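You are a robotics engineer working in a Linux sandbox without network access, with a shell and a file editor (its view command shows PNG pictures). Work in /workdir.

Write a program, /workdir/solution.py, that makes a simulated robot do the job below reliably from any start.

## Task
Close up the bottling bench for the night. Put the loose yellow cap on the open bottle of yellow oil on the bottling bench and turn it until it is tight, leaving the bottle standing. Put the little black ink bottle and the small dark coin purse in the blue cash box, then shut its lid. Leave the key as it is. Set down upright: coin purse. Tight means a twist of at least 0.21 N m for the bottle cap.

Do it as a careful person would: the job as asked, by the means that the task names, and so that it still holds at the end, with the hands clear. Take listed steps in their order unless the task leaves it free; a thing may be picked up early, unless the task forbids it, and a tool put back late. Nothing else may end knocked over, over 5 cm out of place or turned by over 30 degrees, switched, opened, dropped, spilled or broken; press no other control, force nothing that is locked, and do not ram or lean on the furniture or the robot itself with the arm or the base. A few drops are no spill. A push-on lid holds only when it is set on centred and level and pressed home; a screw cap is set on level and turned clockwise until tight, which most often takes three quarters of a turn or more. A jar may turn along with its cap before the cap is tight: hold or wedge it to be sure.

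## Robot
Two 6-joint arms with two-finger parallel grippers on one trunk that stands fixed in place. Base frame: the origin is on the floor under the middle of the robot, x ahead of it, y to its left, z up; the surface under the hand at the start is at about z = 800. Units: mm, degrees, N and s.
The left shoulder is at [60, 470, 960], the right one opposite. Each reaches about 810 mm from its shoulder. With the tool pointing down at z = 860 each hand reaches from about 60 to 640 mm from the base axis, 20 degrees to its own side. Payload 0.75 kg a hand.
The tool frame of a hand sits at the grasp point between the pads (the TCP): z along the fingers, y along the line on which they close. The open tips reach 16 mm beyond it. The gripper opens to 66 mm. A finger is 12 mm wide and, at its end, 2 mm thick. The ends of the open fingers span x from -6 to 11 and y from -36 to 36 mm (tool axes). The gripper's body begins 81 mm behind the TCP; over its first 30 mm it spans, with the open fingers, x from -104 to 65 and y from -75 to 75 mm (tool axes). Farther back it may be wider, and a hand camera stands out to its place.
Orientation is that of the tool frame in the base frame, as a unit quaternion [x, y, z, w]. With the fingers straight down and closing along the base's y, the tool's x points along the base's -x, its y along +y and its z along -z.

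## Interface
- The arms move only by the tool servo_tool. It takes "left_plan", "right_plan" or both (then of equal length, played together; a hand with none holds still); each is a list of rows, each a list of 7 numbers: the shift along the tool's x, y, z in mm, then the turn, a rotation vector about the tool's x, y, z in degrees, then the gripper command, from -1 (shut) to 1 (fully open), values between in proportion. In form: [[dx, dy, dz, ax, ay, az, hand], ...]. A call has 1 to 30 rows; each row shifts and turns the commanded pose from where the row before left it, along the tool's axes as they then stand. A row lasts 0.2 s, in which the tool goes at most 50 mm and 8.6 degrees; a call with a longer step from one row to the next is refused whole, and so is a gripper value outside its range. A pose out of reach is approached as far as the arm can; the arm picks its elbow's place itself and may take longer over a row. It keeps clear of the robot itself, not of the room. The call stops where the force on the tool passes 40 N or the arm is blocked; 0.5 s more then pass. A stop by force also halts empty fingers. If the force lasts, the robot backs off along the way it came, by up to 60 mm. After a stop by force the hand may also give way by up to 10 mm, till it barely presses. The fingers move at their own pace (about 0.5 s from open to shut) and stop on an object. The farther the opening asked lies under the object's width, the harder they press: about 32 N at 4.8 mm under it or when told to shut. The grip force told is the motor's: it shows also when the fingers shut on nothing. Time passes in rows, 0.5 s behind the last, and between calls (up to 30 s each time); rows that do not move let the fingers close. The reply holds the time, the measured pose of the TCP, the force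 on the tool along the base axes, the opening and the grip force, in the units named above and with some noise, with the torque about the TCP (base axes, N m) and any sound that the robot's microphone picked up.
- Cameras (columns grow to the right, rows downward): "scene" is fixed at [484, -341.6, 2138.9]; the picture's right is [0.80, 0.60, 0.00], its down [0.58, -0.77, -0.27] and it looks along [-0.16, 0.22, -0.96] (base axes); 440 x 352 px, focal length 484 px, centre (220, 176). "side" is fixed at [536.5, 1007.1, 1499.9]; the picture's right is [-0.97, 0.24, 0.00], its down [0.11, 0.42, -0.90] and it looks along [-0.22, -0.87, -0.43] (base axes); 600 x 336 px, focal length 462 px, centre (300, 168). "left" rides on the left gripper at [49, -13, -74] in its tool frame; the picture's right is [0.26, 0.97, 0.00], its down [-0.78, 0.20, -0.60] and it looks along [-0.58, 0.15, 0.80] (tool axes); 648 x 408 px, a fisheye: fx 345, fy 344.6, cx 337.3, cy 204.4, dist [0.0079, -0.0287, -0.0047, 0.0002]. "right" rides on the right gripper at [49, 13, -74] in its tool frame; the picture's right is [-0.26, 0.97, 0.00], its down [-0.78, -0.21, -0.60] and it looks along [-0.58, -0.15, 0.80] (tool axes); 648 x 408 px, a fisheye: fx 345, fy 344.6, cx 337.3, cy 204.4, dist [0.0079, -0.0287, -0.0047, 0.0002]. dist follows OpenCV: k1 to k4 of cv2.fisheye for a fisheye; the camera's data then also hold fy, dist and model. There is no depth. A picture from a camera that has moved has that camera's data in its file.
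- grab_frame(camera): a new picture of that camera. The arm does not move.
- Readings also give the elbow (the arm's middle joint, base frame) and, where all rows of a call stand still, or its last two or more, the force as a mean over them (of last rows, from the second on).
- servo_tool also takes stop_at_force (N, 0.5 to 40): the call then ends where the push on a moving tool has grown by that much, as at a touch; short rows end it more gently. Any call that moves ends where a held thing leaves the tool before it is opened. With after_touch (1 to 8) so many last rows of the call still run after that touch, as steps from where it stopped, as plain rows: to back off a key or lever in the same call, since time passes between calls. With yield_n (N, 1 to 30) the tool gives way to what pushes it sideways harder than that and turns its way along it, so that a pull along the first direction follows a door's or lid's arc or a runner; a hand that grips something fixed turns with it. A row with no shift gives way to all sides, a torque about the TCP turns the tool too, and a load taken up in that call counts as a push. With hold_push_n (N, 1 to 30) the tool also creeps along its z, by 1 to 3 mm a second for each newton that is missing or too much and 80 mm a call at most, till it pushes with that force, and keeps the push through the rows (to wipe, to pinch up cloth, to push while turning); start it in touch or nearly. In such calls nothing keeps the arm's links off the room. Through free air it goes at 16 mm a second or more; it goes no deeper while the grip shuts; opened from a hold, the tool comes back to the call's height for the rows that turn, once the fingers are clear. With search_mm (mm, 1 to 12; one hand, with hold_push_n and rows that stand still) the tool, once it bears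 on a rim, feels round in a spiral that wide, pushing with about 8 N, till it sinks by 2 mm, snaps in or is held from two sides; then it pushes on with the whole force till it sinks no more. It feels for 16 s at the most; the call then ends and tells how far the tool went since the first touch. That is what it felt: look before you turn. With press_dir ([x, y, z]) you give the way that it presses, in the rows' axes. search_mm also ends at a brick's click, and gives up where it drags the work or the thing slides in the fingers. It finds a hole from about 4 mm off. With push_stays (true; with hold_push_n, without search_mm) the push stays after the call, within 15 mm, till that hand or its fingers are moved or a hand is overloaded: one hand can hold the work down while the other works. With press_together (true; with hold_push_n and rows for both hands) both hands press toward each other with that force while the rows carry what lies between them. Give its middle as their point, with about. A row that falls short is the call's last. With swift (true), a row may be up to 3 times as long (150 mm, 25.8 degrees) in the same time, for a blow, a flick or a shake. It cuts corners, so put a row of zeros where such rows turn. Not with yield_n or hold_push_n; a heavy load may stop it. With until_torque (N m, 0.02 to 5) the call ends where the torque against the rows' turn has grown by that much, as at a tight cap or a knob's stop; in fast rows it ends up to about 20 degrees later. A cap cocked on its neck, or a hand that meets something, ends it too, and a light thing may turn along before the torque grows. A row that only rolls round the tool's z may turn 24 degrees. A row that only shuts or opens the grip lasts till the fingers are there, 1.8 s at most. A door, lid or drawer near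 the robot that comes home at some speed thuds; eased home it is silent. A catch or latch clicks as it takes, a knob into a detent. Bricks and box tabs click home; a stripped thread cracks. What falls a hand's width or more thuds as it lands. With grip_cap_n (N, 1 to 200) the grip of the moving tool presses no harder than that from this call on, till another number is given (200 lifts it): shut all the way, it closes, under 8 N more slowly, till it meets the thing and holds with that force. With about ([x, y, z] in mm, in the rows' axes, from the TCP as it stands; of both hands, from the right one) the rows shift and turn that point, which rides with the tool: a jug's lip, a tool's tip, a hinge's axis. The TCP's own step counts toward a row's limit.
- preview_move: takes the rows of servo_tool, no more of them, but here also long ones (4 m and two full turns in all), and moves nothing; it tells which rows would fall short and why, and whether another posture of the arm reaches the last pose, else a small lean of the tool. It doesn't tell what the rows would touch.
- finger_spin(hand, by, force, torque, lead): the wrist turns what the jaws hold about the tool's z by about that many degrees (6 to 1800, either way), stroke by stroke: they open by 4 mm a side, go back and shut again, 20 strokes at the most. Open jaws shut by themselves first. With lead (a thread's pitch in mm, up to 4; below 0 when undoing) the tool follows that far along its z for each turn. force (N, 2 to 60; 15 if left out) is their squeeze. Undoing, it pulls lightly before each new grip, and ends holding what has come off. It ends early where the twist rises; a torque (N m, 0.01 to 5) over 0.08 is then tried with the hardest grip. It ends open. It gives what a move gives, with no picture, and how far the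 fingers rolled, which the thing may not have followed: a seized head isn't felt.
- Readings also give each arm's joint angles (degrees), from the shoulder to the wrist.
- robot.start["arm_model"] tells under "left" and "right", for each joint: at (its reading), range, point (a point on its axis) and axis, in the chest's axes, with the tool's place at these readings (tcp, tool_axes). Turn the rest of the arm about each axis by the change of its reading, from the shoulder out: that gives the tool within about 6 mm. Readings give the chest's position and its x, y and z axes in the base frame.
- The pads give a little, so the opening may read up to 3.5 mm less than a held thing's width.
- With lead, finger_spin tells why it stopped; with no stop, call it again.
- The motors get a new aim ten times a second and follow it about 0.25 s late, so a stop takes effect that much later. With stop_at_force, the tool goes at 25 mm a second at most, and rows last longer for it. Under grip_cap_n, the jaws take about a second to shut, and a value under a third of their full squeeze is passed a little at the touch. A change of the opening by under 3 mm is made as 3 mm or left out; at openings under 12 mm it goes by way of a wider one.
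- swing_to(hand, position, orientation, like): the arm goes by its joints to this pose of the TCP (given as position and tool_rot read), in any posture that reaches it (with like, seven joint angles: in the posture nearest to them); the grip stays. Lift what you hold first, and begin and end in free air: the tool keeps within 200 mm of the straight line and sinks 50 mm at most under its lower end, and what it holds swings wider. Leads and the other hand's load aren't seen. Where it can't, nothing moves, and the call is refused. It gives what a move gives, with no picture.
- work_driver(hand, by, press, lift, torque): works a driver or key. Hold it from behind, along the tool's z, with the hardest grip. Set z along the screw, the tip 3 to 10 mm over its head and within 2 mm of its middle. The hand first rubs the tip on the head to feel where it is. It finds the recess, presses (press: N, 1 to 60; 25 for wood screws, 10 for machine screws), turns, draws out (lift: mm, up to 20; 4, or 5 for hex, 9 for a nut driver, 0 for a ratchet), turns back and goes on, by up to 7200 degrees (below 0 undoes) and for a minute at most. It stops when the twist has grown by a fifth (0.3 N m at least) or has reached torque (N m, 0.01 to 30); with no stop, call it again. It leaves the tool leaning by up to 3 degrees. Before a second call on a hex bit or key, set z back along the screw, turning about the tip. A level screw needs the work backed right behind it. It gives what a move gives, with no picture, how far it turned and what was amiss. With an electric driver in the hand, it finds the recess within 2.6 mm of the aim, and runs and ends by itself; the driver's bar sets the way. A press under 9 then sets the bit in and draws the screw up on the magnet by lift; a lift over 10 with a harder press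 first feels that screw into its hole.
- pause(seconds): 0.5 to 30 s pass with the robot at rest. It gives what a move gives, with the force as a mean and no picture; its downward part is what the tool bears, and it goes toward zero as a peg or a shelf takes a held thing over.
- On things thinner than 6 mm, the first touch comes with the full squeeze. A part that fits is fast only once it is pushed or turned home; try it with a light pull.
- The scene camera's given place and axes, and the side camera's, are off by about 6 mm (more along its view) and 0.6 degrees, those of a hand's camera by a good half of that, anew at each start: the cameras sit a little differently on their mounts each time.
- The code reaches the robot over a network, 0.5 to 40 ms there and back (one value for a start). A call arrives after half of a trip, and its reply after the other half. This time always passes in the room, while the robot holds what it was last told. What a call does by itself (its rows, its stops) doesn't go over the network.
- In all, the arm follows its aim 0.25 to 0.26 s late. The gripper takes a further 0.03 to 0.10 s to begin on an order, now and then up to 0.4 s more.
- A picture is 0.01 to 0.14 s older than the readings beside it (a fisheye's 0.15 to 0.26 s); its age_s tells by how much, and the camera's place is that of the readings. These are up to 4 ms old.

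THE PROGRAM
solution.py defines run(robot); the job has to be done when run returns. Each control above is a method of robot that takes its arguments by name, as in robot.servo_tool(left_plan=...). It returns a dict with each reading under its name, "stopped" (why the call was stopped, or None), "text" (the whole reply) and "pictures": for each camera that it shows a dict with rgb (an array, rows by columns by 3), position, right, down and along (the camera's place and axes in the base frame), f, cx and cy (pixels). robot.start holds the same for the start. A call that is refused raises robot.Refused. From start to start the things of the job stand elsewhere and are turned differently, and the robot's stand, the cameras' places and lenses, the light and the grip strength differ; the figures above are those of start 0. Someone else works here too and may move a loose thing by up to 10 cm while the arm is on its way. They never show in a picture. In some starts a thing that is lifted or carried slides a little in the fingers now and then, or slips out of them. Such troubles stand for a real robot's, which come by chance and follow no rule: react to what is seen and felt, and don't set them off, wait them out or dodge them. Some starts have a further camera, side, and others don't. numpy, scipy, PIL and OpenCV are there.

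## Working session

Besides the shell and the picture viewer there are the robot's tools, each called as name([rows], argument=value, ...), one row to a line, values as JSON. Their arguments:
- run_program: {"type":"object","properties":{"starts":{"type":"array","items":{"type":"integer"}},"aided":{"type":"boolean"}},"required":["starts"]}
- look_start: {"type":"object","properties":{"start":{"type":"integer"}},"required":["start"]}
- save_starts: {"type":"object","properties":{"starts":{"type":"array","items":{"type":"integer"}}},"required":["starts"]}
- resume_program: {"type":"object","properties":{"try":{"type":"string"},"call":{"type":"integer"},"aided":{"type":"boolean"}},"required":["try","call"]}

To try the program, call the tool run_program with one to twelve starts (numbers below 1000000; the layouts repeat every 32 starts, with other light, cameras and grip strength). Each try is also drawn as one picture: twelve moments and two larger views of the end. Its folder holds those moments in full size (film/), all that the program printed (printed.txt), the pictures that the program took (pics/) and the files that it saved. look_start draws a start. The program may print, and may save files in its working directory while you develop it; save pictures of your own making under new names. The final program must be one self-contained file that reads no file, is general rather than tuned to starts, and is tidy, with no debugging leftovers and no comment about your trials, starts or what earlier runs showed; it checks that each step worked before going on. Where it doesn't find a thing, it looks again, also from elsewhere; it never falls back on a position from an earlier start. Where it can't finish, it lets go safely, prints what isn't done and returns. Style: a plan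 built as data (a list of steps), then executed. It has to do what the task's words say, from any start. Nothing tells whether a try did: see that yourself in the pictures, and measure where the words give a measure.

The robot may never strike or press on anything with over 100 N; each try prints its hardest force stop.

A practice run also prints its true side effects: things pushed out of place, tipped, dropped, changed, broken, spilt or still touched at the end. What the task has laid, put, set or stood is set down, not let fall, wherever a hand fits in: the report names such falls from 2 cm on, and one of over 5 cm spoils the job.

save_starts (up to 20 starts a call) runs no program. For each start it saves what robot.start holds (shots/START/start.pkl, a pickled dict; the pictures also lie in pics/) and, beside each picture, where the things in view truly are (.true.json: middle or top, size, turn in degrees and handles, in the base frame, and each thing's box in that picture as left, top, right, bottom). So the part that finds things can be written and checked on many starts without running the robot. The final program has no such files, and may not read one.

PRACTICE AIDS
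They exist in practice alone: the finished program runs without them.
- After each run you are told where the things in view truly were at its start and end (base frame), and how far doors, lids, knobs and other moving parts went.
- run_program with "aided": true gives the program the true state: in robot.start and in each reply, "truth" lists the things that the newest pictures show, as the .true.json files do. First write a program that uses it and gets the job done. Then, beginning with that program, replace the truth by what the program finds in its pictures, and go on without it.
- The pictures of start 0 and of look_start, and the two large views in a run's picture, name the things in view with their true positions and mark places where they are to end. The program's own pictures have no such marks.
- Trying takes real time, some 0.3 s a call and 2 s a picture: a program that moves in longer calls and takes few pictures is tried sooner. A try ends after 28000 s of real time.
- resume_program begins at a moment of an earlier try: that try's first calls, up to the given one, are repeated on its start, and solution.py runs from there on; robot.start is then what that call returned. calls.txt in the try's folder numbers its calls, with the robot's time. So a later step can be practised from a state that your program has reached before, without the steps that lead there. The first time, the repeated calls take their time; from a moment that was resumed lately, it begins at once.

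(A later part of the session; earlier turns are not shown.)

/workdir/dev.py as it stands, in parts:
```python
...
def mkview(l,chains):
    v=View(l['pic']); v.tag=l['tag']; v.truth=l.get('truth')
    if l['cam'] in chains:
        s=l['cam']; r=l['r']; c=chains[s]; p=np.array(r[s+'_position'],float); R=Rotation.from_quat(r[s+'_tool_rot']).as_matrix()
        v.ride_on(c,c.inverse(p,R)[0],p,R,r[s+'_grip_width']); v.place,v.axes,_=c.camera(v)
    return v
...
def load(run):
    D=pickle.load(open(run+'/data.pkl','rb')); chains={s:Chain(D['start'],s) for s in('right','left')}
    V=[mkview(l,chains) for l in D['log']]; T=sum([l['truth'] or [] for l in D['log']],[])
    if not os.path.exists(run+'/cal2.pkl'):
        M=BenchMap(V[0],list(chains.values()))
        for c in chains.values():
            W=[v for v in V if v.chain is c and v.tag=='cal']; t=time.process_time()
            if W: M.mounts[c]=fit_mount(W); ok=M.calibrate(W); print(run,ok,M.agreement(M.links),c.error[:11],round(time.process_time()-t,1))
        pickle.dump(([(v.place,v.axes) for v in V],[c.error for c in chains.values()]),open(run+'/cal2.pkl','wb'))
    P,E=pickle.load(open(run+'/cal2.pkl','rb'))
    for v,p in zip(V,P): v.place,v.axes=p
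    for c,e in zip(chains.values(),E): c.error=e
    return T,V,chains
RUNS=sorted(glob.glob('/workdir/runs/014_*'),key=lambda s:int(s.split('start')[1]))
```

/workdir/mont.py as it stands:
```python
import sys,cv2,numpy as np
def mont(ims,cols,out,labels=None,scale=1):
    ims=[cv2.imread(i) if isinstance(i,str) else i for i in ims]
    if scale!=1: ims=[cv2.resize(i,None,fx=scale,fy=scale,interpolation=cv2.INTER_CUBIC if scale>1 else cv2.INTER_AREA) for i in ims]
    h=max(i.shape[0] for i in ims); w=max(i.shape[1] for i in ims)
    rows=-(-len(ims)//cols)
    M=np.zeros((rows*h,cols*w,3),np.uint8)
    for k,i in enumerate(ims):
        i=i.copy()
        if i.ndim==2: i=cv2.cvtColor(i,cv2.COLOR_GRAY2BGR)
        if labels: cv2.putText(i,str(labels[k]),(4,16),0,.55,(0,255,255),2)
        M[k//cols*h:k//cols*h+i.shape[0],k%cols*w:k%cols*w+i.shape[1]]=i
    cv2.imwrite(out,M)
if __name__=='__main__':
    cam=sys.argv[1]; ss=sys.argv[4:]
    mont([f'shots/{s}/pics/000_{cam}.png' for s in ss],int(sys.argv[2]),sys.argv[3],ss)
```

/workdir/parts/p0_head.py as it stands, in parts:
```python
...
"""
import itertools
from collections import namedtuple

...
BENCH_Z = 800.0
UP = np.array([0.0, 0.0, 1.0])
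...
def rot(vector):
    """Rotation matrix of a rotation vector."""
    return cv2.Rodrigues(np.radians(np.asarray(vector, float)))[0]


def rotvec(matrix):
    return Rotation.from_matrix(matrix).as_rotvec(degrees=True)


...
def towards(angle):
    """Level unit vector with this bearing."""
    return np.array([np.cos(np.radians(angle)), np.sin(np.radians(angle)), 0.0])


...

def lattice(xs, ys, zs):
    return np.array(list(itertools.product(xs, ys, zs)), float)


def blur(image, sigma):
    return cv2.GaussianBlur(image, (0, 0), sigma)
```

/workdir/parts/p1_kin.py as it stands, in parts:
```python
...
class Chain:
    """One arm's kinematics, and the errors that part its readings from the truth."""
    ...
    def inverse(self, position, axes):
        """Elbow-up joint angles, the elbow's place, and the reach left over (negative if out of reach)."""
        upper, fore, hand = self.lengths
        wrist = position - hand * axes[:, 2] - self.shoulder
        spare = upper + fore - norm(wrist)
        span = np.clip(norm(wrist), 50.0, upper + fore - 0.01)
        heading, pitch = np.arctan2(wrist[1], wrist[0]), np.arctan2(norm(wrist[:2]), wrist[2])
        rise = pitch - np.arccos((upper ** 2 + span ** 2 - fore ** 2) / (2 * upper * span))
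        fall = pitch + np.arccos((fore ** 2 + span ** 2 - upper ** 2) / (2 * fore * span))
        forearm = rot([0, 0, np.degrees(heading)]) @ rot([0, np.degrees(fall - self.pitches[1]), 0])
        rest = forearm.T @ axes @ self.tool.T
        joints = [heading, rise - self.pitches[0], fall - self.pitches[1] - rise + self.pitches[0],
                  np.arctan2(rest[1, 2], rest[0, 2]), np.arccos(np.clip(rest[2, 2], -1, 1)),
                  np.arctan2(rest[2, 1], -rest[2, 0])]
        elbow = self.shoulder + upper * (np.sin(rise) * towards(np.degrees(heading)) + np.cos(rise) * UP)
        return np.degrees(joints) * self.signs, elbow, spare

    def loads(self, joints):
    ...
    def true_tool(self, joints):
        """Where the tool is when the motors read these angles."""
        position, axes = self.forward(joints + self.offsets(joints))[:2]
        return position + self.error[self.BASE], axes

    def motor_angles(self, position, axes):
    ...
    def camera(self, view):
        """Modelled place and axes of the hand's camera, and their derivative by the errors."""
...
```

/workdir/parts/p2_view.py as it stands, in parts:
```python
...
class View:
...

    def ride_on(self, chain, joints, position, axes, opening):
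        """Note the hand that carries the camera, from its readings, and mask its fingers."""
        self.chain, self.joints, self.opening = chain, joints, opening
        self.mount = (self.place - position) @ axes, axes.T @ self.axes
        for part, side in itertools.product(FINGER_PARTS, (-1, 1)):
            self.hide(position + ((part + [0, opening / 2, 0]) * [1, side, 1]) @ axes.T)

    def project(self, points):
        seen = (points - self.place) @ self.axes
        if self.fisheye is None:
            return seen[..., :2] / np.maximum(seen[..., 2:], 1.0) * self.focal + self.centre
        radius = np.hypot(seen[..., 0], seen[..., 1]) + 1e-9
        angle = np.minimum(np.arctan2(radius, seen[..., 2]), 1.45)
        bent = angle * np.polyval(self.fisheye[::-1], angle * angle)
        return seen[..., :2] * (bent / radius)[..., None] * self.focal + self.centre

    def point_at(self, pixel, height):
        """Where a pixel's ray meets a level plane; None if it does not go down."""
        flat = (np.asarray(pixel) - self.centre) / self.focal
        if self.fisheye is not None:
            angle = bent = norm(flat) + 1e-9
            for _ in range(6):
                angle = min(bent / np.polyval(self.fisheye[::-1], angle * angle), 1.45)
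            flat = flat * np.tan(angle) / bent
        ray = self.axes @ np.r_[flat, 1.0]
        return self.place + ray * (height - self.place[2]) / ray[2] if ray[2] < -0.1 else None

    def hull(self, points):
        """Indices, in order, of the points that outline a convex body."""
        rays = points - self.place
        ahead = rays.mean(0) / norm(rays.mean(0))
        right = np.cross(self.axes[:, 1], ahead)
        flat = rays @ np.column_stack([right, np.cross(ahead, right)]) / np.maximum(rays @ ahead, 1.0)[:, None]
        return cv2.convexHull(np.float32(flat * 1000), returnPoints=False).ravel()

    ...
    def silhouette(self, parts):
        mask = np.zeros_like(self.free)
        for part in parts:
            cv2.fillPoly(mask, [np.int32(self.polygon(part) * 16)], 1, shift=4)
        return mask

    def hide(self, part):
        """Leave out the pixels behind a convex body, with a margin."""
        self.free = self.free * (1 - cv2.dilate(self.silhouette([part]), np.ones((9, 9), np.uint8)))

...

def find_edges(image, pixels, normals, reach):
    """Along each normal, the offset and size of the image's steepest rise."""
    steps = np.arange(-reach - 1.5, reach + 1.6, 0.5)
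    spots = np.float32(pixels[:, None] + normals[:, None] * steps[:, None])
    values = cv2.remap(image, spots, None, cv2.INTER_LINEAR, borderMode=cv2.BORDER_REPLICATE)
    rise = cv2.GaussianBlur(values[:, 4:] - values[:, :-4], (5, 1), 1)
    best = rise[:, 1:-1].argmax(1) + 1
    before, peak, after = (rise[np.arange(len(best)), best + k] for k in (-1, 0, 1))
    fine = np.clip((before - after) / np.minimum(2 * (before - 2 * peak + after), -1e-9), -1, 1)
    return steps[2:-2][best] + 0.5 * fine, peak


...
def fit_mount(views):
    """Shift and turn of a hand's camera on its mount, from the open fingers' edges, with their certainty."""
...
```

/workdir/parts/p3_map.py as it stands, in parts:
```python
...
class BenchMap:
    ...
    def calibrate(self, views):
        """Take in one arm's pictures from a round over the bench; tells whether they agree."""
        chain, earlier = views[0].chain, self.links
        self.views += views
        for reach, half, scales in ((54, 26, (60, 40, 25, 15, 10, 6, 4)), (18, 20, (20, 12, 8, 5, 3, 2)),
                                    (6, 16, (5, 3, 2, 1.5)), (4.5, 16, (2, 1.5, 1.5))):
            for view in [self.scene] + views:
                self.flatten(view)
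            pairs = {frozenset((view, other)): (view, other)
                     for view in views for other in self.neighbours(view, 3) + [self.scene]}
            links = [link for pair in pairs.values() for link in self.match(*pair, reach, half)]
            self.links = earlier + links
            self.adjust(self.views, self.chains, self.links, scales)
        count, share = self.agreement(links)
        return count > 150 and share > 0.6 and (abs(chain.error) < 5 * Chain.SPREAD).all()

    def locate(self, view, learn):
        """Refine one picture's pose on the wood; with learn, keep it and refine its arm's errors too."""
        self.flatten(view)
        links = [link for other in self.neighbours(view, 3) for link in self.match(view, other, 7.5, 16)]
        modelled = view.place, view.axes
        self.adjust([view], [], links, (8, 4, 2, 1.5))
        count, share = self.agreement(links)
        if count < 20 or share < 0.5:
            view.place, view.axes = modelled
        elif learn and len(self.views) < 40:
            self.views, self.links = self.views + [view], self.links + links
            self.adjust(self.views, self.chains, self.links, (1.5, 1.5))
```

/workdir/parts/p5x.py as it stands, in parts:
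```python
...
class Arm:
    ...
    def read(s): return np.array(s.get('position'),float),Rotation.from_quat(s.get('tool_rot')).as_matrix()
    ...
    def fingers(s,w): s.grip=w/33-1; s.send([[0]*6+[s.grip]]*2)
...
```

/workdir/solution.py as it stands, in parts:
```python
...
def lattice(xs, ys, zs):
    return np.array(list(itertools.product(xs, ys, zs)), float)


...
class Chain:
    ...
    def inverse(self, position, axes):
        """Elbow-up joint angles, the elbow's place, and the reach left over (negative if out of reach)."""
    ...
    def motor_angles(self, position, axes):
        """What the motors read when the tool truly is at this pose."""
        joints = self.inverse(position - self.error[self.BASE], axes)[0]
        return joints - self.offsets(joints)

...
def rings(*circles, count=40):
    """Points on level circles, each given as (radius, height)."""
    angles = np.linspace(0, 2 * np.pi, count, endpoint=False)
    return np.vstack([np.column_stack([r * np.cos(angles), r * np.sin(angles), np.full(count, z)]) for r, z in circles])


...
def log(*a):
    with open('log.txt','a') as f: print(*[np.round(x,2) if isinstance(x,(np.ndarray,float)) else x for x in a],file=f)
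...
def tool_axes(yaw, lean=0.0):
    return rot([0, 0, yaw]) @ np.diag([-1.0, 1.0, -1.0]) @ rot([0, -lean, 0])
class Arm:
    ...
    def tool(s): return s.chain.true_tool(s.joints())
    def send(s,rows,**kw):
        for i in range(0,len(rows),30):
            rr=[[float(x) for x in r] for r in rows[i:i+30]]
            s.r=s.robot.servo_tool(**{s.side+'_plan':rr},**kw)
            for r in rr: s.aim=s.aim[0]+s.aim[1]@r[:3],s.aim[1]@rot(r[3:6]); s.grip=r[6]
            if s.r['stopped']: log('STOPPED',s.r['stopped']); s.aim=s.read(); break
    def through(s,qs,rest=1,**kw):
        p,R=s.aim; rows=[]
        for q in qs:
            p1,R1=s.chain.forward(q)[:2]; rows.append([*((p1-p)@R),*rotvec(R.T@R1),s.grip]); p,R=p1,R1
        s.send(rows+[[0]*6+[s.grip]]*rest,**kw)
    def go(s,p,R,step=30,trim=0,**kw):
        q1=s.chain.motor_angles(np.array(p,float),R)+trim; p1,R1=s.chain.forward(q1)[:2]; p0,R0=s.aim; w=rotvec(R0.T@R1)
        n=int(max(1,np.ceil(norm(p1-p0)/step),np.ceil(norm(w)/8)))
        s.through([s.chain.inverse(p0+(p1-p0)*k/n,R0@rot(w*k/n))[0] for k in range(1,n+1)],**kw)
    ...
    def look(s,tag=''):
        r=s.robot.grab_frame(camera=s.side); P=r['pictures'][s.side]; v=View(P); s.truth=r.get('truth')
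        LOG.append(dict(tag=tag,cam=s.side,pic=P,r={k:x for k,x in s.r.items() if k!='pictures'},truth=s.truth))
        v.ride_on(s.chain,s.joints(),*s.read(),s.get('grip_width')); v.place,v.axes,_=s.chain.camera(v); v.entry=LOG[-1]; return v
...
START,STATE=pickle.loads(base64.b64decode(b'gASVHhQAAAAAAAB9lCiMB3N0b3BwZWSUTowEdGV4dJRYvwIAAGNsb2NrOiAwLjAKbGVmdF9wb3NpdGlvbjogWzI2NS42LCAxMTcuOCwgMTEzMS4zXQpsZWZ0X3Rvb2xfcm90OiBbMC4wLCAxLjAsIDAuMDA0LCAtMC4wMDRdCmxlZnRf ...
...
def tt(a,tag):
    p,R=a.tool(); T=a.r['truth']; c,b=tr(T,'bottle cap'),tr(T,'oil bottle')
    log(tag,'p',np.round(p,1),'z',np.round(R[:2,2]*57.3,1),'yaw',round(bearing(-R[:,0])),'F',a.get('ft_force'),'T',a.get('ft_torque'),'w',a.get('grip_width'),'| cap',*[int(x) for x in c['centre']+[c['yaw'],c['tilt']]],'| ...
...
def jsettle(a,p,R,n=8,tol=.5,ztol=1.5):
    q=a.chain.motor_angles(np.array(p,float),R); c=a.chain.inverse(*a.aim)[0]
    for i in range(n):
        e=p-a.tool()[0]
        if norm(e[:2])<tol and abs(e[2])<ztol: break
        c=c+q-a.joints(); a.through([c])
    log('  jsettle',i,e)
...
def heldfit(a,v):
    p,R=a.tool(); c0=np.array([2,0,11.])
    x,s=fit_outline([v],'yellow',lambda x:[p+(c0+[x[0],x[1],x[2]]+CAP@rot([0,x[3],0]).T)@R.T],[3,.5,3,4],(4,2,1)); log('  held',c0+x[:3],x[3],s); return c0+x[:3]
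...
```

View /workdir/v/a.png

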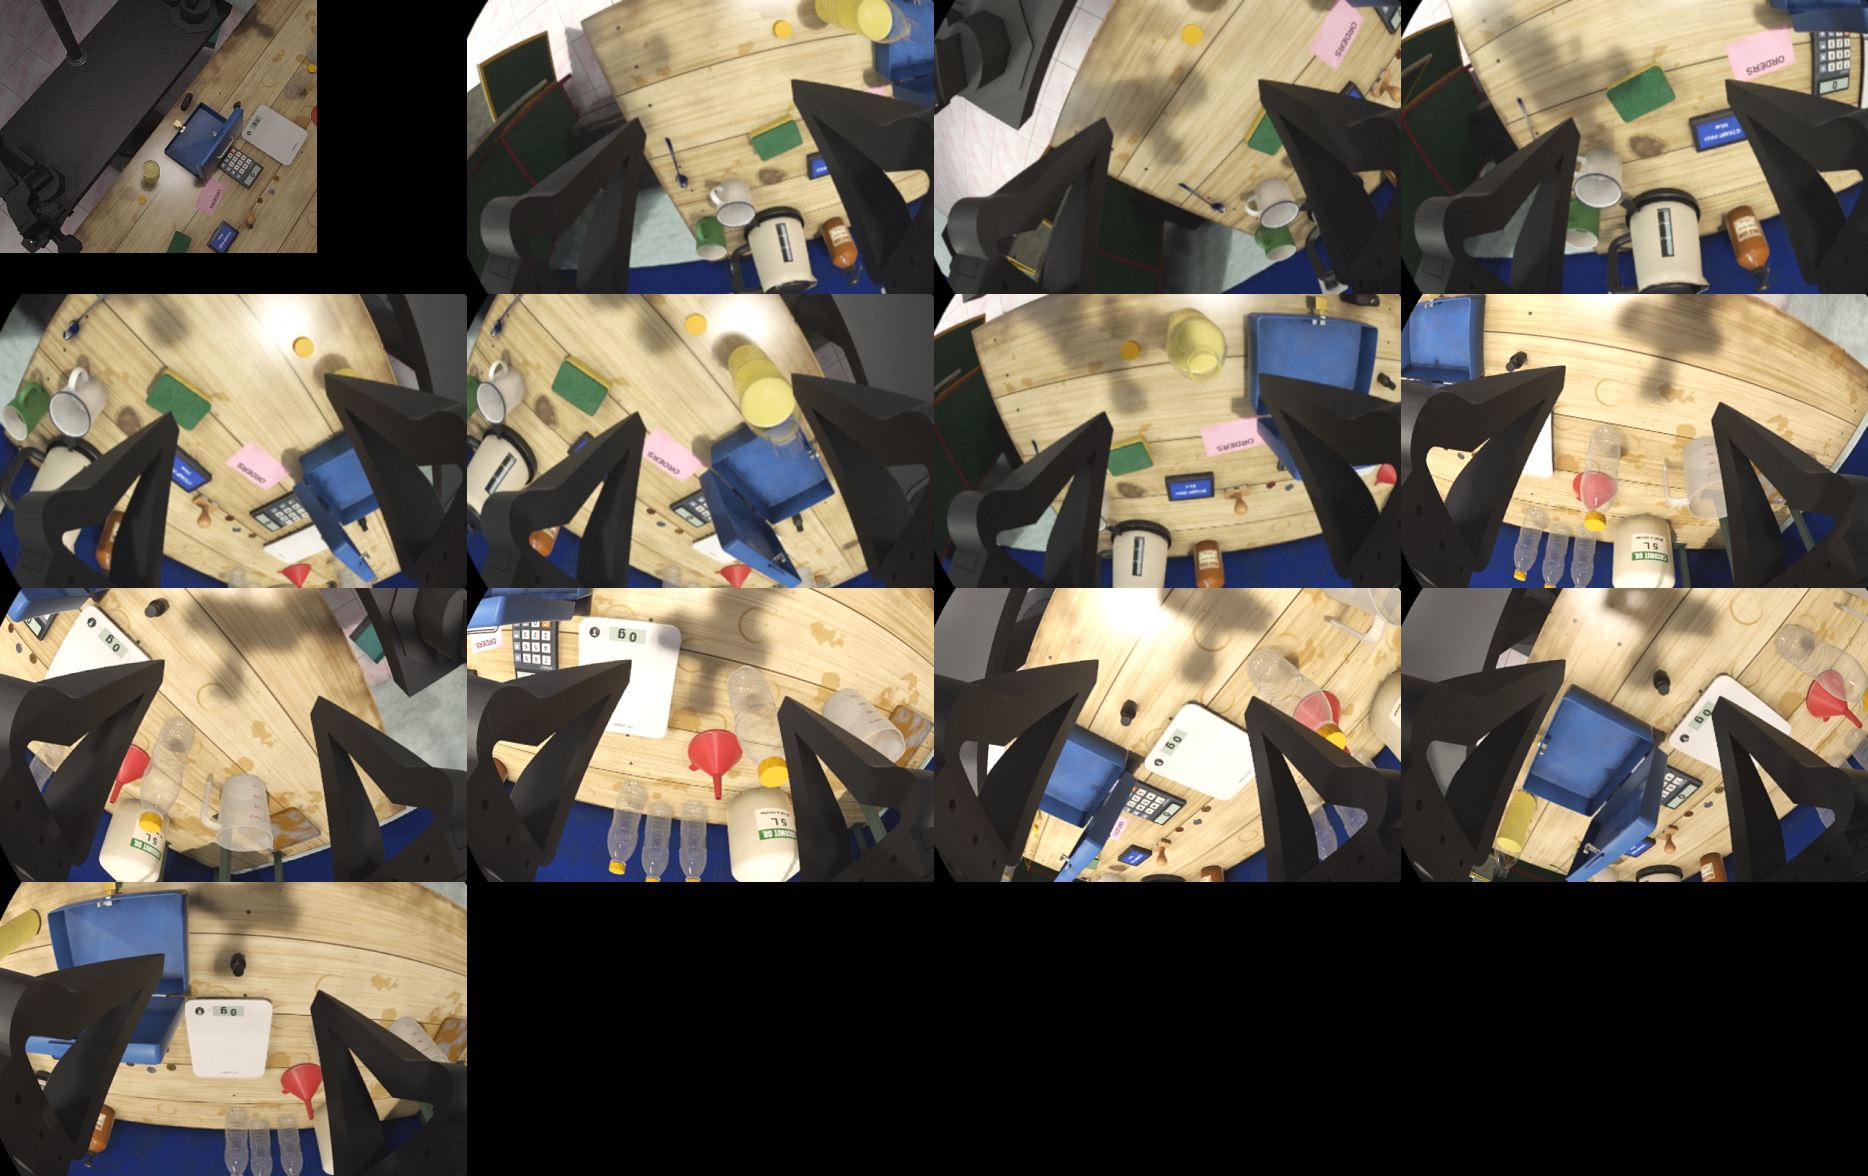

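View /workdir/v/b.png

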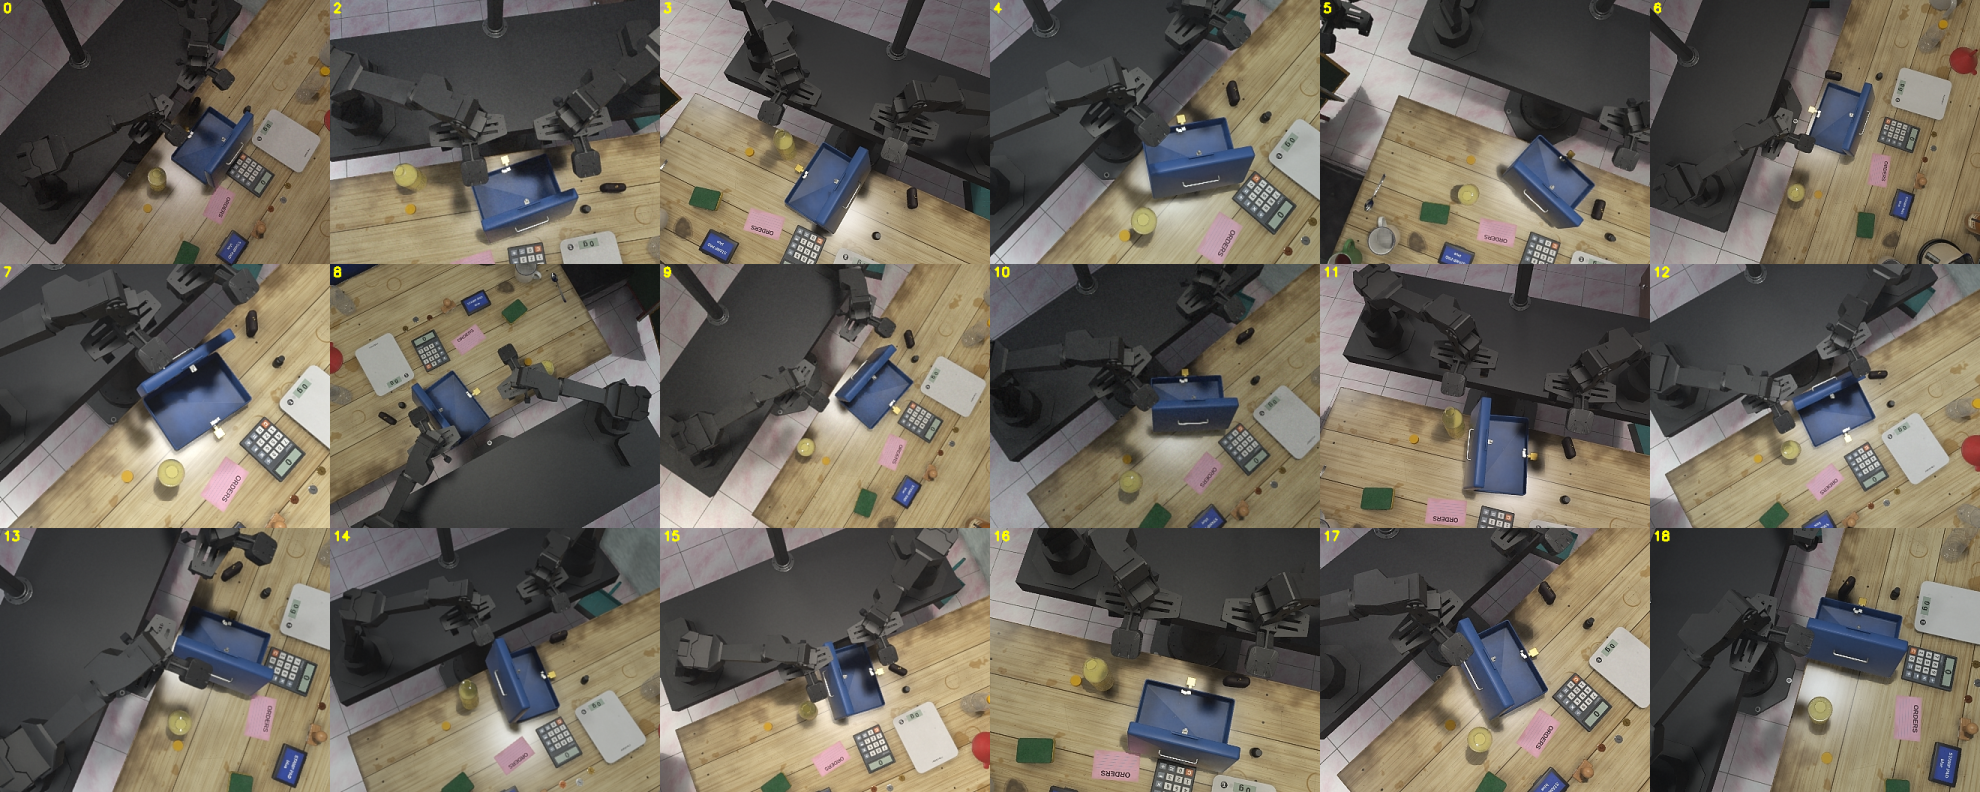

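```bash
cd /workdir && cat > t2.py <<'E'
from dev import *
st=pickle.load(open('runs/005_start14/data.pkl','rb'))['start']
ch={'right':Chain(st,'right')}; ch['right'].error=pickle.load(open('runs/005_start14/state.pkl','rb'))[0]
V=[mkview(l,ch) for l in pickle.load(open('runs/015_start14/data.pkl','rb'))['log'] if l['tag']=='yaw']
V+=[mkview(l,ch) for l in pickle.load(open('runs/005_start14/data.pkl','rb'))['log'] if l['tag']=='bottle'][:2]
b=np.array([374.9,-177.3,800])
if __name__=='__main__':
  ims=[];i2=[];i3=[]
  for v in V:
    c=np.int32(v.project(b+[0,0,140])); s=np.s_[max(c[1]-100,0):c[1]+100,max(c[0]-100,0):c[0]+100]
    ims.append(np.uint8(v.rgb[s][...,::-1])); i2.append(np.uint8(np.clip(128+200*(v.blue+3*v.red+.2),0,255))[s]); i3.append(np.uint8(np.clip(128+300*(v.blue+.2),0,255))[s])
  mont(ims+i2+i3,6,'v/a.png',scale=1.6)
E
python3 t2.py
```

```text
(no output)
```

View /workdir/v/a.png

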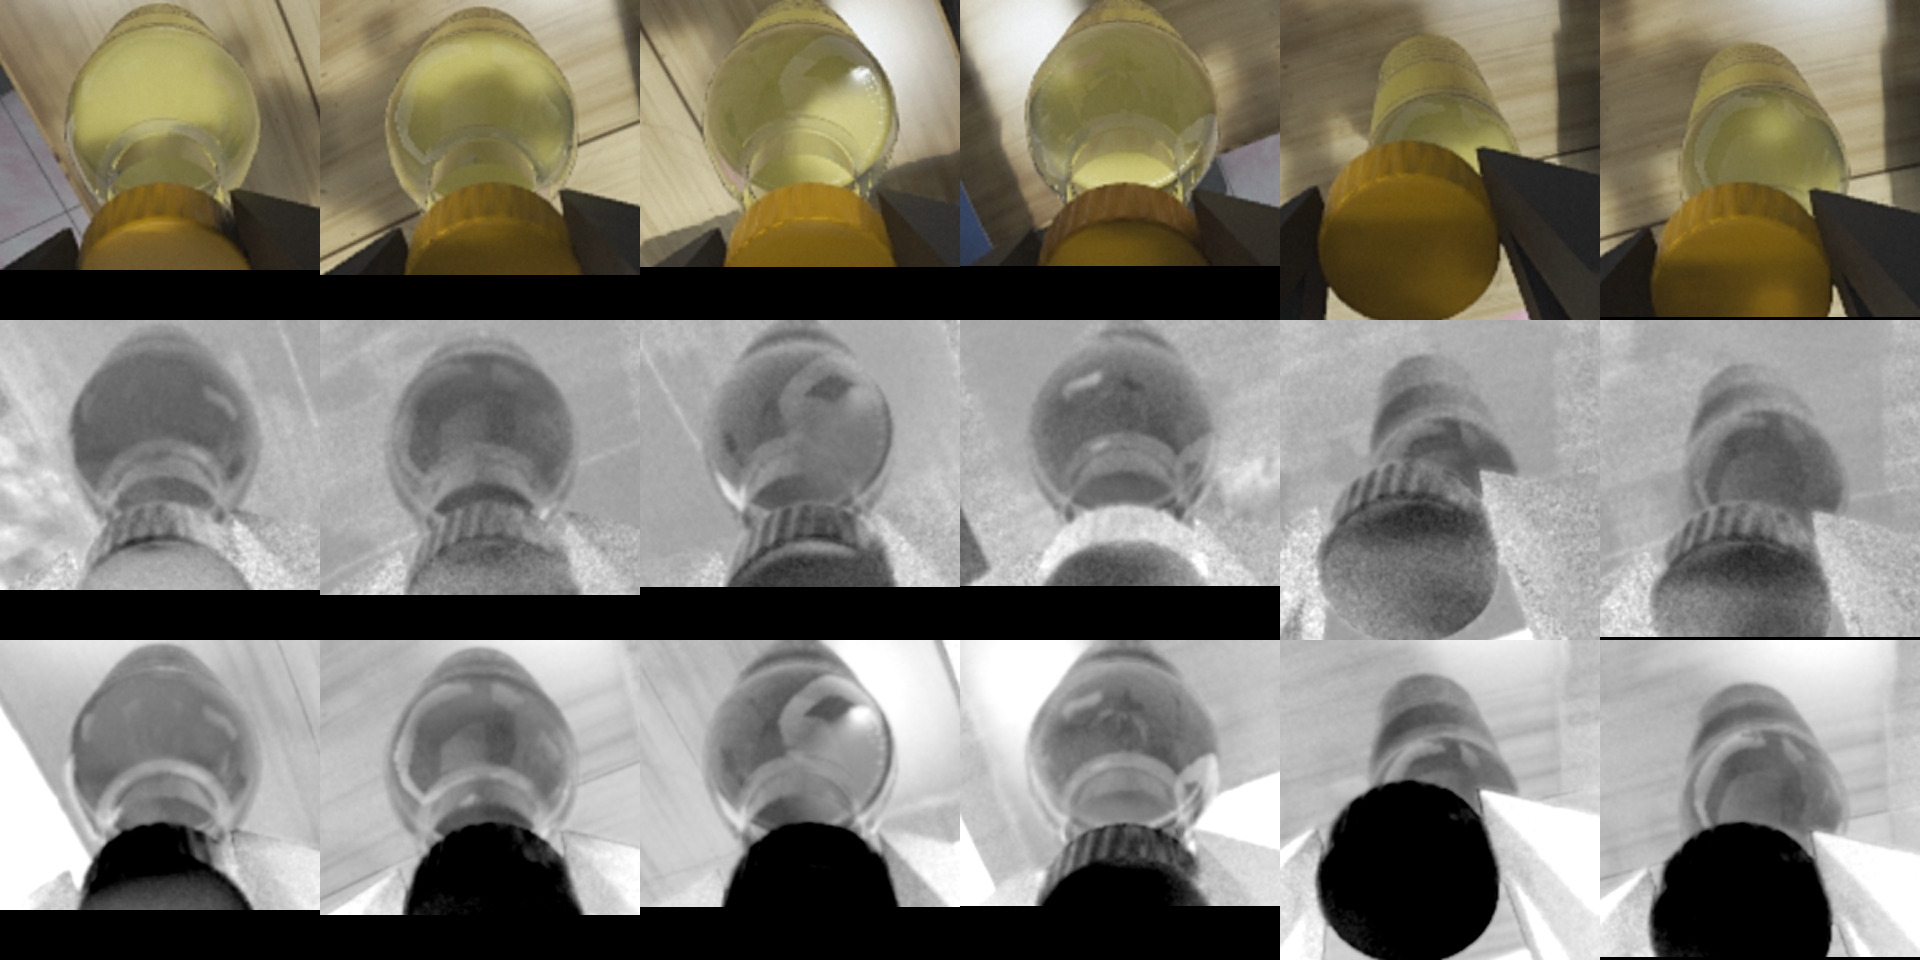

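```bash
cd /workdir && cat > parts/exp6.py <<'E'
def neck_centre(view, guess):
    image = np.dstack([view.blue * 2, view.bright])
    spokes = rings(*[(r, 0) for r in np.arange(9, 19, 0.3)], count=72).reshape(-1, 72, 3)
    def ringed(centre):
        polar = cv2.remap(image, np.float32(view.project(centre + spokes)), None, cv2.INTER_LINEAR)
        return (np.tanh(np.diff(polar, axis=0) / 0.04).mean(1) ** 2).sum()
    for step in (0.8, 0.15):
        guess = max(guess + lattice(np.arange(-6, 7) * step, np.arange(-6, 7) * step, [0]), key=ringed)
    return guess, ringed(guess)
def main(robot):
    a=Arm(robot,'right',START); a.chain.error,a.aim=STATE; a.grip=-1
    b=np.array([374.9,-177.3,1024]); h=heldfit(a,a.look('0'))
    if LOOK:
      for yaw,dz in((90,35),(0,35),(0,50),(-90,35),(0,35)):
        R=tool_axes(yaw); t=b+[0,0,dz]-R@[49,13,0]; a.go(t+[0,0,10],R); a.go(t,R); jsettle(a,t,R,4,1); a.send([[0]*6+[-1]]); v=a.look('top'); log('neck',*neck_centre(v,b-[0,0,8]),v.place)
    R=tool_axes(30)
    for d in(3,2.5,2,1.6,1.2,.8,.4,0,-.4):
        off=d*np.array(DIR); t=b+[*off,7.5+3]-R@h
        a.go(t+[0,0,10],R); a.go(t,R); jsettle(a,t,R,8,.4); q=a.chain.inverse(*a.aim)[0]
        dq=a.chain.motor_angles(t-[0,0,10],R)-a.chain.motor_angles(t,R)
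        for k in(0,1,2):
            a.through([q+dq*.2*(m+2*k) for m in range(1,3)]); p,R1=a.tool(); e=p+R1@h-b-[0,0,7.5]; log('off',off,'at',e)
        tt(a,'down')
        if e[2]<-3: break
        a.through([q+dq*.5,q-dq*.5,q-dq*1.5]); tt(a,'up')
E
mk(){ (cat parts/{p0_head,p1_kin,p2_view,p3_map,p4a,p5x,res,expc,exp6}.py; echo "LOOK=$1; DIR=$2") > solution.py; }; mk 1 "(1,0)"
```

```text
(no output)
```

resume_program(try="005_start14", call=74, aided=true)

```text
start 14: the program ran to its end; ended at 192 s after 59 calls; force stops 0; side effects: oil/cap is still touched; picture: runs/016_start14/film.png
truly, at the start (base frame, mm): oil bottle middle [378.0, -183.0, 912.0], turned -94.0 degrees; coin purse middle [307.0, 230.0, 832.0], turned -96.0 degrees; cash box top [416.0, 22.0, 804.0], turned 172.0 degrees; ink bottle middle [500.0, 230.0, 824.0], turned -90.0 degrees; cash box lid middle [405.0, -64.0, 945.0], turned to 76.0 degrees (shut 0.0, open 105.0); cash box key middle [424.0, 110.0, 830.0], turned to 90.0 degrees (shut 0.0, open 90.0); cash box middle [416.0, 21.0, 829.0], turned 172.0 degrees; lid middle [500.0, 230.0, 845.0], turned -90.0 degrees; bottle cap middle [420.0, -300.0, 807.0], turned -90.0 degrees
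truly, at the end (base frame, mm): oil bottle middle [378.0, -183.0, 912.0], turned -94.0 degrees; coin purse middle [307.0, 230.0, 832.0], turned -96.0 degrees; cash box top [416.0, 22.0, 804.0], turned 172.0 degrees; ink bottle middle [500.0, 230.0, 824.0], turned -90.0 degrees; cash box lid middle [405.0, -64.0, 945.0], turned to 76.0 degrees (shut 0.0, open 105.0); bottle cap middle [379.0, -183.0, 1024.0], turned -22.0 degrees; cash box middle [416.0, 21.0, 829.0], turned 172.0 degrees; index card middle [620.0, -130.0, 800.0], turned -81.0 degrees; plus key middle [592.0, -6.0, 817.0], slid to -0.0 (shut 0.0, open 2.0); cash box key middle [424.0, 110.0, 830.0], turned to 90.0 degrees (shut 0.0, open 90.0); equals key middle [592.0, 18.0, 817.0], slid to -0.0 (shut 0.0, open 2.0); minus key middle [615.0, -6.0, 817.0], slid to -0.0 (shut 0.0, open 2.0); sponge middle [630.0, -350.0, 816.0]; 0 key middle [592.0, 42.0, 817.0], slid to -0.0 (shut 0.0, open 2.0); 3 key middle [615.0, 18.0, 817.0], slid to -0.0 (shut 0.0, open 2.0); times key middle [639.0, -6.0, 817.0], slid to -0.0 (shut 0.0, open 2.0)
truly, parts that move: cash box lid turns from 0 (shut) to 105 (open) degrees: 76 at the start, 76 to 76 on the way, 76 at the end; cash box key turns from 0 (shut) to 90 (open) degrees: 90 at the start, 90 to 90 on the way, 90 at the end; plus key slides from 0 (shut) to 2 (open) mm: -0 at the start, -0 to -0 on the way, -0 at the end; equals key slides from 0 (shut) to 2 (open) mm: -0 at the start, -0 to -0 on the way, -0 at the end; minus key slides from 0 (shut) to 2 (open) mm: -0 at the start, -0 to -0 on the way, -0 at the end; 3 key slides from 0 (shut) to 2 (open) mm: -0 at the start, -0 to -0 on the way, -0 at the end; 0 key slides from 0 (shut) to 2 (open) mm: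 -0 at the start, -0 to -0 on the way, -0 at the end; times key slides from 0 (shut) to 2 (open) mm: -0 at the start, -0 to -0 on the way, -0 at the end
```

```bash
cd /workdir && cat runs/016_start14/log.txt; cat > t3.py <<'E'
from t2 import *
V=[mkview(l,ch) for l in pickle.load(open('runs/016_start14/data.pkl','rb'))['log'] if l['tag']=='top']
ims=[];i3=[]
for v in V:
    f=lambda im:cv2.remap(im,np.float32(v.project(b+lattice(np.arange(-30,30,.2),np.arange(-30,30,.2),[216]))).reshape(300,300,2),None,cv2.INTER_CUBIC)
    ims.append(np.uint8(np.clip(f(v.rgb),0,255)[...,::-1])); i3.append(np.uint8(np.clip(128+300*(f(v.blue)+.2),0,255)))
mont(ims+i3,5,'v/a.png')
E
python3 t3.py
```

```text
  held [-3.56 -0.14 10.59] -0.0 0.87
  jsettle 2 [ 0.65 -0.56  0.08]
neck [ 375.05 -174.4  1016.  ] 2.2749631 [ 375.87 -176.38 1133.25]
  jsettle 1 [-0.41 -0.84  0.87]
neck [ 376.65 -178.4  1016.  ] 1.4263434 [ 376.14 -178.46 1132.5 ]
  jsettle 3 [0.13 0.56 1.32]
neck [ 377.6  -177.45 1016.  ] 1.0839608 [ 375.58 -179.71 1147.05]
  jsettle 1 [ 0.35 -0.43  0.42]
neck [ 374.9  -178.75 1016.  ] 2.1239696 [ 373.44 -177.57 1133.22]
  jsettle 1 [-0.62  0.65 -0.1 ]
neck [ 377.45 -177.6  1016.  ] 1.2541444 [ 375.64 -179.95 1133.37]
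  jsettle 5 [-0.04 -0.08 -0.87]
off [3 0] at [4.14 0.8  2.88]
off [3 0] at [4.16 0.75 0.39]
off [3 0] at [4.24 0.81 0.51]
down p [ 375.8 -178.3 1042.5] z [0.9 0.7] yaw 30 F [10.7, 10.4, 11.0] T [-0.22, 0.35, -0.02] w 29.5 | cap 382 -182 1032 -22 1 | bot 378 -183 -94 0
up p [ 373.7 -180.1 1063.9] z [0.4 0.3] yaw 30 F [-7.4, -5.7, -8.2] T [0.26, -0.16, -0.01] w 29.5 | cap 379 -184 1053 -22 0 | bot 378 -183 -94 0
  jsettle 5 [-0.05 -0.08  1.41]
off [2.5 0. ] at [4.21 1.62 1.39]
off [2.5 0. ] at [4.44 1.75 0.2 ]
off [2.5 0. ] at [4.44 1.72 0.32]
down p [ 376.  -177.4 1042.3] z [0.9 0.8] yaw 30 F [9.6, 8.2, 16.9] T [-0.34, 0.38, -0.01] w 29.5 | cap 382 -181 1032 -22 1 | bot 378 -183 -94 0
up p [ 373.  -179.4 1061.5] z [0.3 0.2] yaw 30 F [-12.2, -11.3, -8.0] T [0.21, -0.22, -0.01] w 29.5 | cap 379 -183 1051 -22 0 | bot 378 -183 -94 0
  jsettle 3 [0.14 0.2  1.37]
off [2 0] at [ 1.57 -0.75 -0.68]
off [2 0] at [ 1.71 -0.71 -4.77]
off [2 0] at [ 2.04 -0.11 -7.38]
down p [ 373.8 -179.1 1034.7] z [-0.3  0.3] yaw 30 F [7.9, 7.3, 15.9] T [-0.36, 0.33, 0.02] w 29.5 | cap 379 -183 1024 -22 1 | bot 378 -183 -94 1
```

View /workdir/v/a.png

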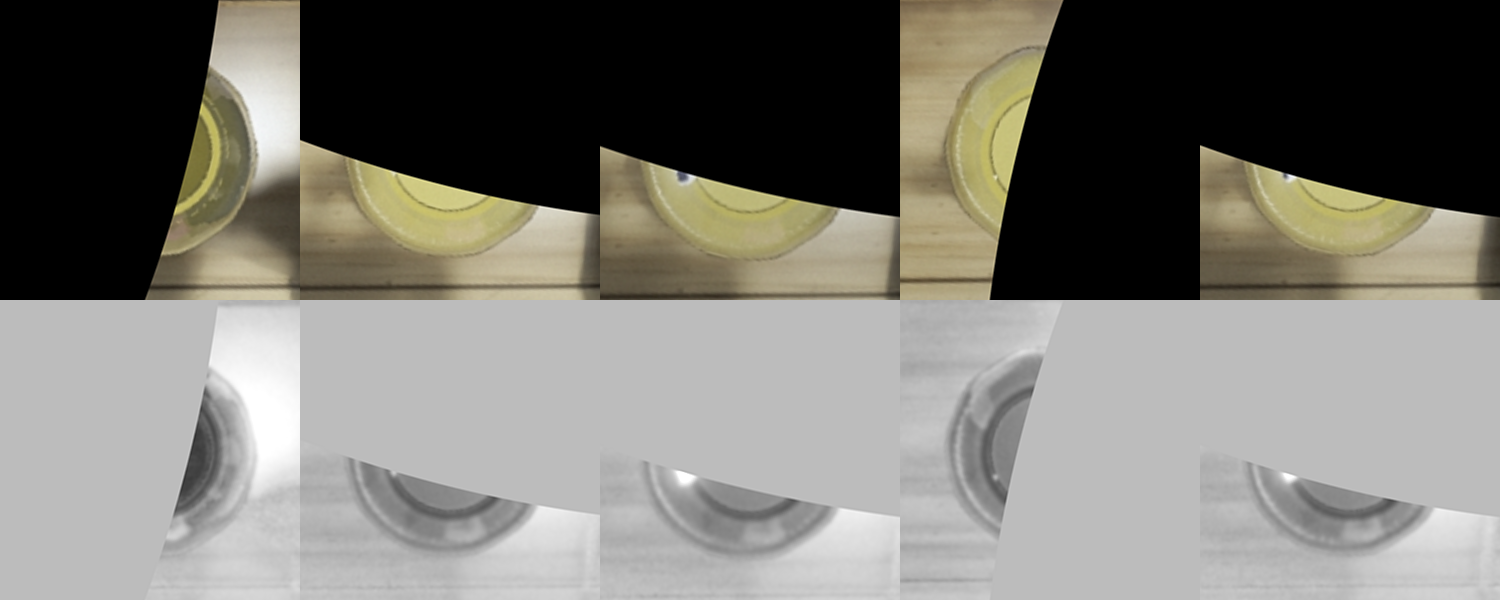

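```bash
cd /workdir && mkdir -p old && cp parts/p[0-4]_*.py old/ && python3 - <<'E'
import re
s=open('parts/p0_head.py').read()
s=s.replace("import itertools\n","import copy\nimport itertools\n")
s=s.replace('''def lattice(xs, ys, zs):
    return np.array(list(itertools.product(xs, ys, zs)), float)
''','''def lattice(xs, ys, zs):
    return np.stack(np.meshgrid(xs, ys, zs, indexing="ij"), -1).reshape(-1, 3).astype(float)
''')
s=s.replace('''def blur(image, sigma):
    return cv2.GaussianBlur(image, (0, 0), sigma)
''','''def blur(image, sigma):
    return cv2.GaussianBlur(image, (0, 0), sigma)


class Pose(namedtuple("Pose", "place axes")):
    """A frame: its origin, and its axes as columns."""

    def __matmul__(self, inner):
        return Pose(self.outward(inner.place), self.axes @ inner.axes)

    def inverse(self):
        return Pose(-self.place @ self.axes, self.axes.T)

    def outward(self, points):
        return self.place + np.asarray(points, float) @ self.axes.T

    def inward(self, points):
        return (points - self.place) @ self.axes

    def shifted(self, by):
        return Pose(self.place + by, self.axes)

    def turned(self, vector, pivot):
        return Pose(pivot + rot(vector) @ (self.place - pivot), rot(vector) @ self.axes)

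    def toward(self, other, share):
        return Pose(self.place + share * (other.place - self.place),
                    self.axes @ rot(share * rotvec(self.axes.T @ other.axes)))


def standing(x, y, z=BENCH_Z, yaw=0.0):
    return Pose(np.array([x, y, z], float), rot(UP * yaw))


def hand_pose(point, yaw, lean=0.0, anchor=(0, 0, 0)):
    """The tool with its anchor at this point, fingers down, camera facing yaw; lean tips the fingers that way."""
    axes = rot(UP * yaw) @ np.diag([-1.0, 1.0, -1.0]) @ rot([0, -lean, 0])
    return Pose(point - axes @ np.array(anchor, float), axes)
''')
open('parts/p0_head.py','w').write(s)

s=open('parts/p1_kin.py').read()
s=s.replace("        return position + self.error[self.BASE], axes\n","        return Pose(position + self.error[self.BASE], axes)\n")
s=s.replace('''"""Elbow-up joint angles, the elbow's place, and the reach left over (negative if out of reach)."""''','''"""Elbow-up joint angles, and the reach left over (negative if out of reach)."""''')
s=s.replace('''        elbow = self.shoulder + upper * (np.sin(rise) * towards(np.degrees(heading)) + np.cos(rise) * UP)
        return np.degrees(joints) * self.signs, elbow, spare
''','''        return np.degrees(joints) * self.signs, spare
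''')
open('parts/p1_kin.py','w').write(s)

s=open('parts/p2_view.py').read()
a=s.index("    def ride_on"); b=s.index("    def project")
s=s[:a]+'''    def ride_on(self, chain, read, opening):
        """Note the hand that carries the camera, from its pose as read."""
        self.chain, self.joints, self.opening = chain, chain.inverse(*read)[0], opening
        self.mount = read.inverse() @ Pose(self.place, self.axes)
        self.follow_hand()

    def follow_hand(self):
        """Put the camera where the arm's model has it, and mask the fingers."""
        self.place, self.axes, _ = self.chain.camera(self)
        self.free, tool = np.ones_like(self.free), self.chain.true_tool(self.joints)
        self.free = self.without([tool.outward((part + [0, self.opening / 2, 0]) * [1, side, 1])
                                  for part in FINGER_PARTS for side in (-1, 1)]).free

'''+s[b:]
a=s.index("    def point_at"); b=s.index("    def hull")
s=s[:a]+s[b:]
a=s.index("    def hide"); b=s.index("def find_edges")
s=s[:a]+'''    def without(self, parts):
        """A copy that leaves out the pixels behind these convex parts, with a margin."""
        view = copy.copy(self)
        margin = np.ones((5, 5) if self.chain is None else (9, 9), np.uint8)
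        view.free = self.free * (1 - cv2.dilate(self.silhouette(parts), margin))
        return view

    def is_free(self, pixels):
        return cv2.remap(self.free, np.float32(pixels)[None], None, cv2.INTER_NEAREST)[0] > 0

    def sample(self, image, points):
        """An image's values at rows of points in the room."""
        return cv2.remap(np.float32(image), np.float32(self.project(points)), None, cv2.INTER_LINEAR)


'''+s[b:]
open('parts/p2_view.py','w').write(s)

s=open('parts/p3_map.py').read()
s=s.replace('''        self.views += views
''','''        self.mounts[chain] = fit_mount(views)
        chain.error[Chain.MOUNT] = self.mounts[chain][0]
        for view in views:
            view.follow_hand()
        self.views += views
''')
s=s.replace('''    def locate(self, view, learn):
        """Refine one picture's pose on the wood; with learn, keep it and refine its arm's errors too."""''','''    def learn(self, view):
        """Tie one more picture to the wood, and refine its arm's errors with it."""''')
s=s.replace("elif learn and len(self.views) < 40:","elif len(self.views) < 40:")
open('parts/p3_map.py','w').write(s)

s=open('dev.py').read()
s=s.replace("v.ride_on(c,c.inverse(p,R)[0],p,R,r[s+'_grip_width']); v.place,v.axes,_=c.camera(v)","v.ride_on(c,Pose(p,R),r[s+'_grip_width'])")
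s=s.replace("M.mounts[c]=fit_mount(W); ","")
s=s.replace("""    for v,p in zip(V,P): v.place,v.axes=p
    for c,e in zip(chains.values(),E): c.error=e
""","""    for c,e in zip(chains.values(),E): c.error=e
    for v,p in zip(V,P):
        if v.chain: v.follow_hand()
        v.place,v.axes=p
""")
open('dev.py','w').write(s)
E
cat tdims.py | head -60; python3 - <<'E'
import pickle,numpy as np
s=pickle.load(open('/workdir/shots/0/start.pkl','rb')); print(s['arm_model']['left']['range'])
E
```

```text
from tshape import *
exec(open('parts/p4a.py').read())
ims=[]
for run in ('runs/004_start3','runs/004_start14','runs/004_start15'):
    T,sc,V=cached(run); T={t['name']:t for t in T if 'centre' in t}
    def at(n): return np.r_[T[n]['centre'][:2],800]
    def oil(x): return [at('oil bottle')+[x[0],x[1],0]+rings((28+x[2],4+x[3]),(28+x[4],145+x[5]))]
    def cap(x): return [at('bottle cap')+[x[0],x[1],0]+rings((15.5+x[2],0),(15.5+x[3],15+x[4]))]
    def ink(x): return [at('ink bottle')+[x[0],x[1],0]+r for r in(rings((13.5+x[2],0),(13.5+x[3],28+x[4])),rings((9+x[5],30),(9+x[5],51+x[6])))]
    def purse(x): return [at('coin purse')+[x[0],x[1],0]+rounded_box([-35-x[3],-13-x[4],0],[35+x[3],13+x[4],57+x[5]],10+x[6])@rot([0,0,T['coin purse']['yaw']+x[2]]).T]
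    def box(x):
        R=rot([0,0,T['cash box']['yaw']+x[2]]); body=rounded_box([-125-x[3],-84-x[4],0],[125+x[3],84+x[4],55+x[5]],5+x[9])
        lid=rounded_box([-125-x[3],-170-x[6],0],[125+x[3],-2,25+x[7]],7+x[10])@rot([-76-x[8],0,0]).T+[0,86,55]
        return [at('cash box')+[x[0],x[1],0]+p@R.T for p in(body,lid)]
    for n,f,c,k in(('oil bottle',oil,'oil',6),('bottle cap',cap,'yellow',5),('ink bottle',ink,'dark',7),('coin purse',purse,'dark',7),('cash box',box,'blue',11)):
        t0=time.time(); W=[v for v in V if (v.place[1]<0)==(c in('oil','yellow')) or c=='blue']
        x,s=fit_outline(W,c,f,[10]*k,(12,8,5,3,2,2)); print(n,x,round(s,2),round(time.time()-t0,1))
        for v in sorted([v for v in W if v.is_free(v.project(np.vstack(f(x)))).mean()>.5],key=lambda v:norm(v.place-at(n)))[1:2]:
            im=cv2.resize(np.uint8(v.rgb[...,::-1]),None,fx=3,fy=3,interpolation=cv2.INTER_CUBIC)
            for p in f(x): cv2.polylines(im,[np.int32((v.polygon(p)*3+1)*16)],True,(0,0,255),1,cv2.LINE_AA,4)
            u=v.project(np.vstack(f(x)))*3; r=int(min(np.ptp(u,axis=0).max()*1.3,1200)); ims.append(cv2.resize(cv2.getRectSubPix(im,(r,r),tuple((u.min(0)+u.max(0))/2)),(330,330),interpolation=cv2.INTER_AREA))
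mont(ims,5,'v/a.png')
[[-175.0, 175.0], [-104.0, 70.0], [0.0, 0.0], [2.0, 178.0], [-175.0, 175.0], [-105.0, 126.0], [-175.0, 175.0]]
```

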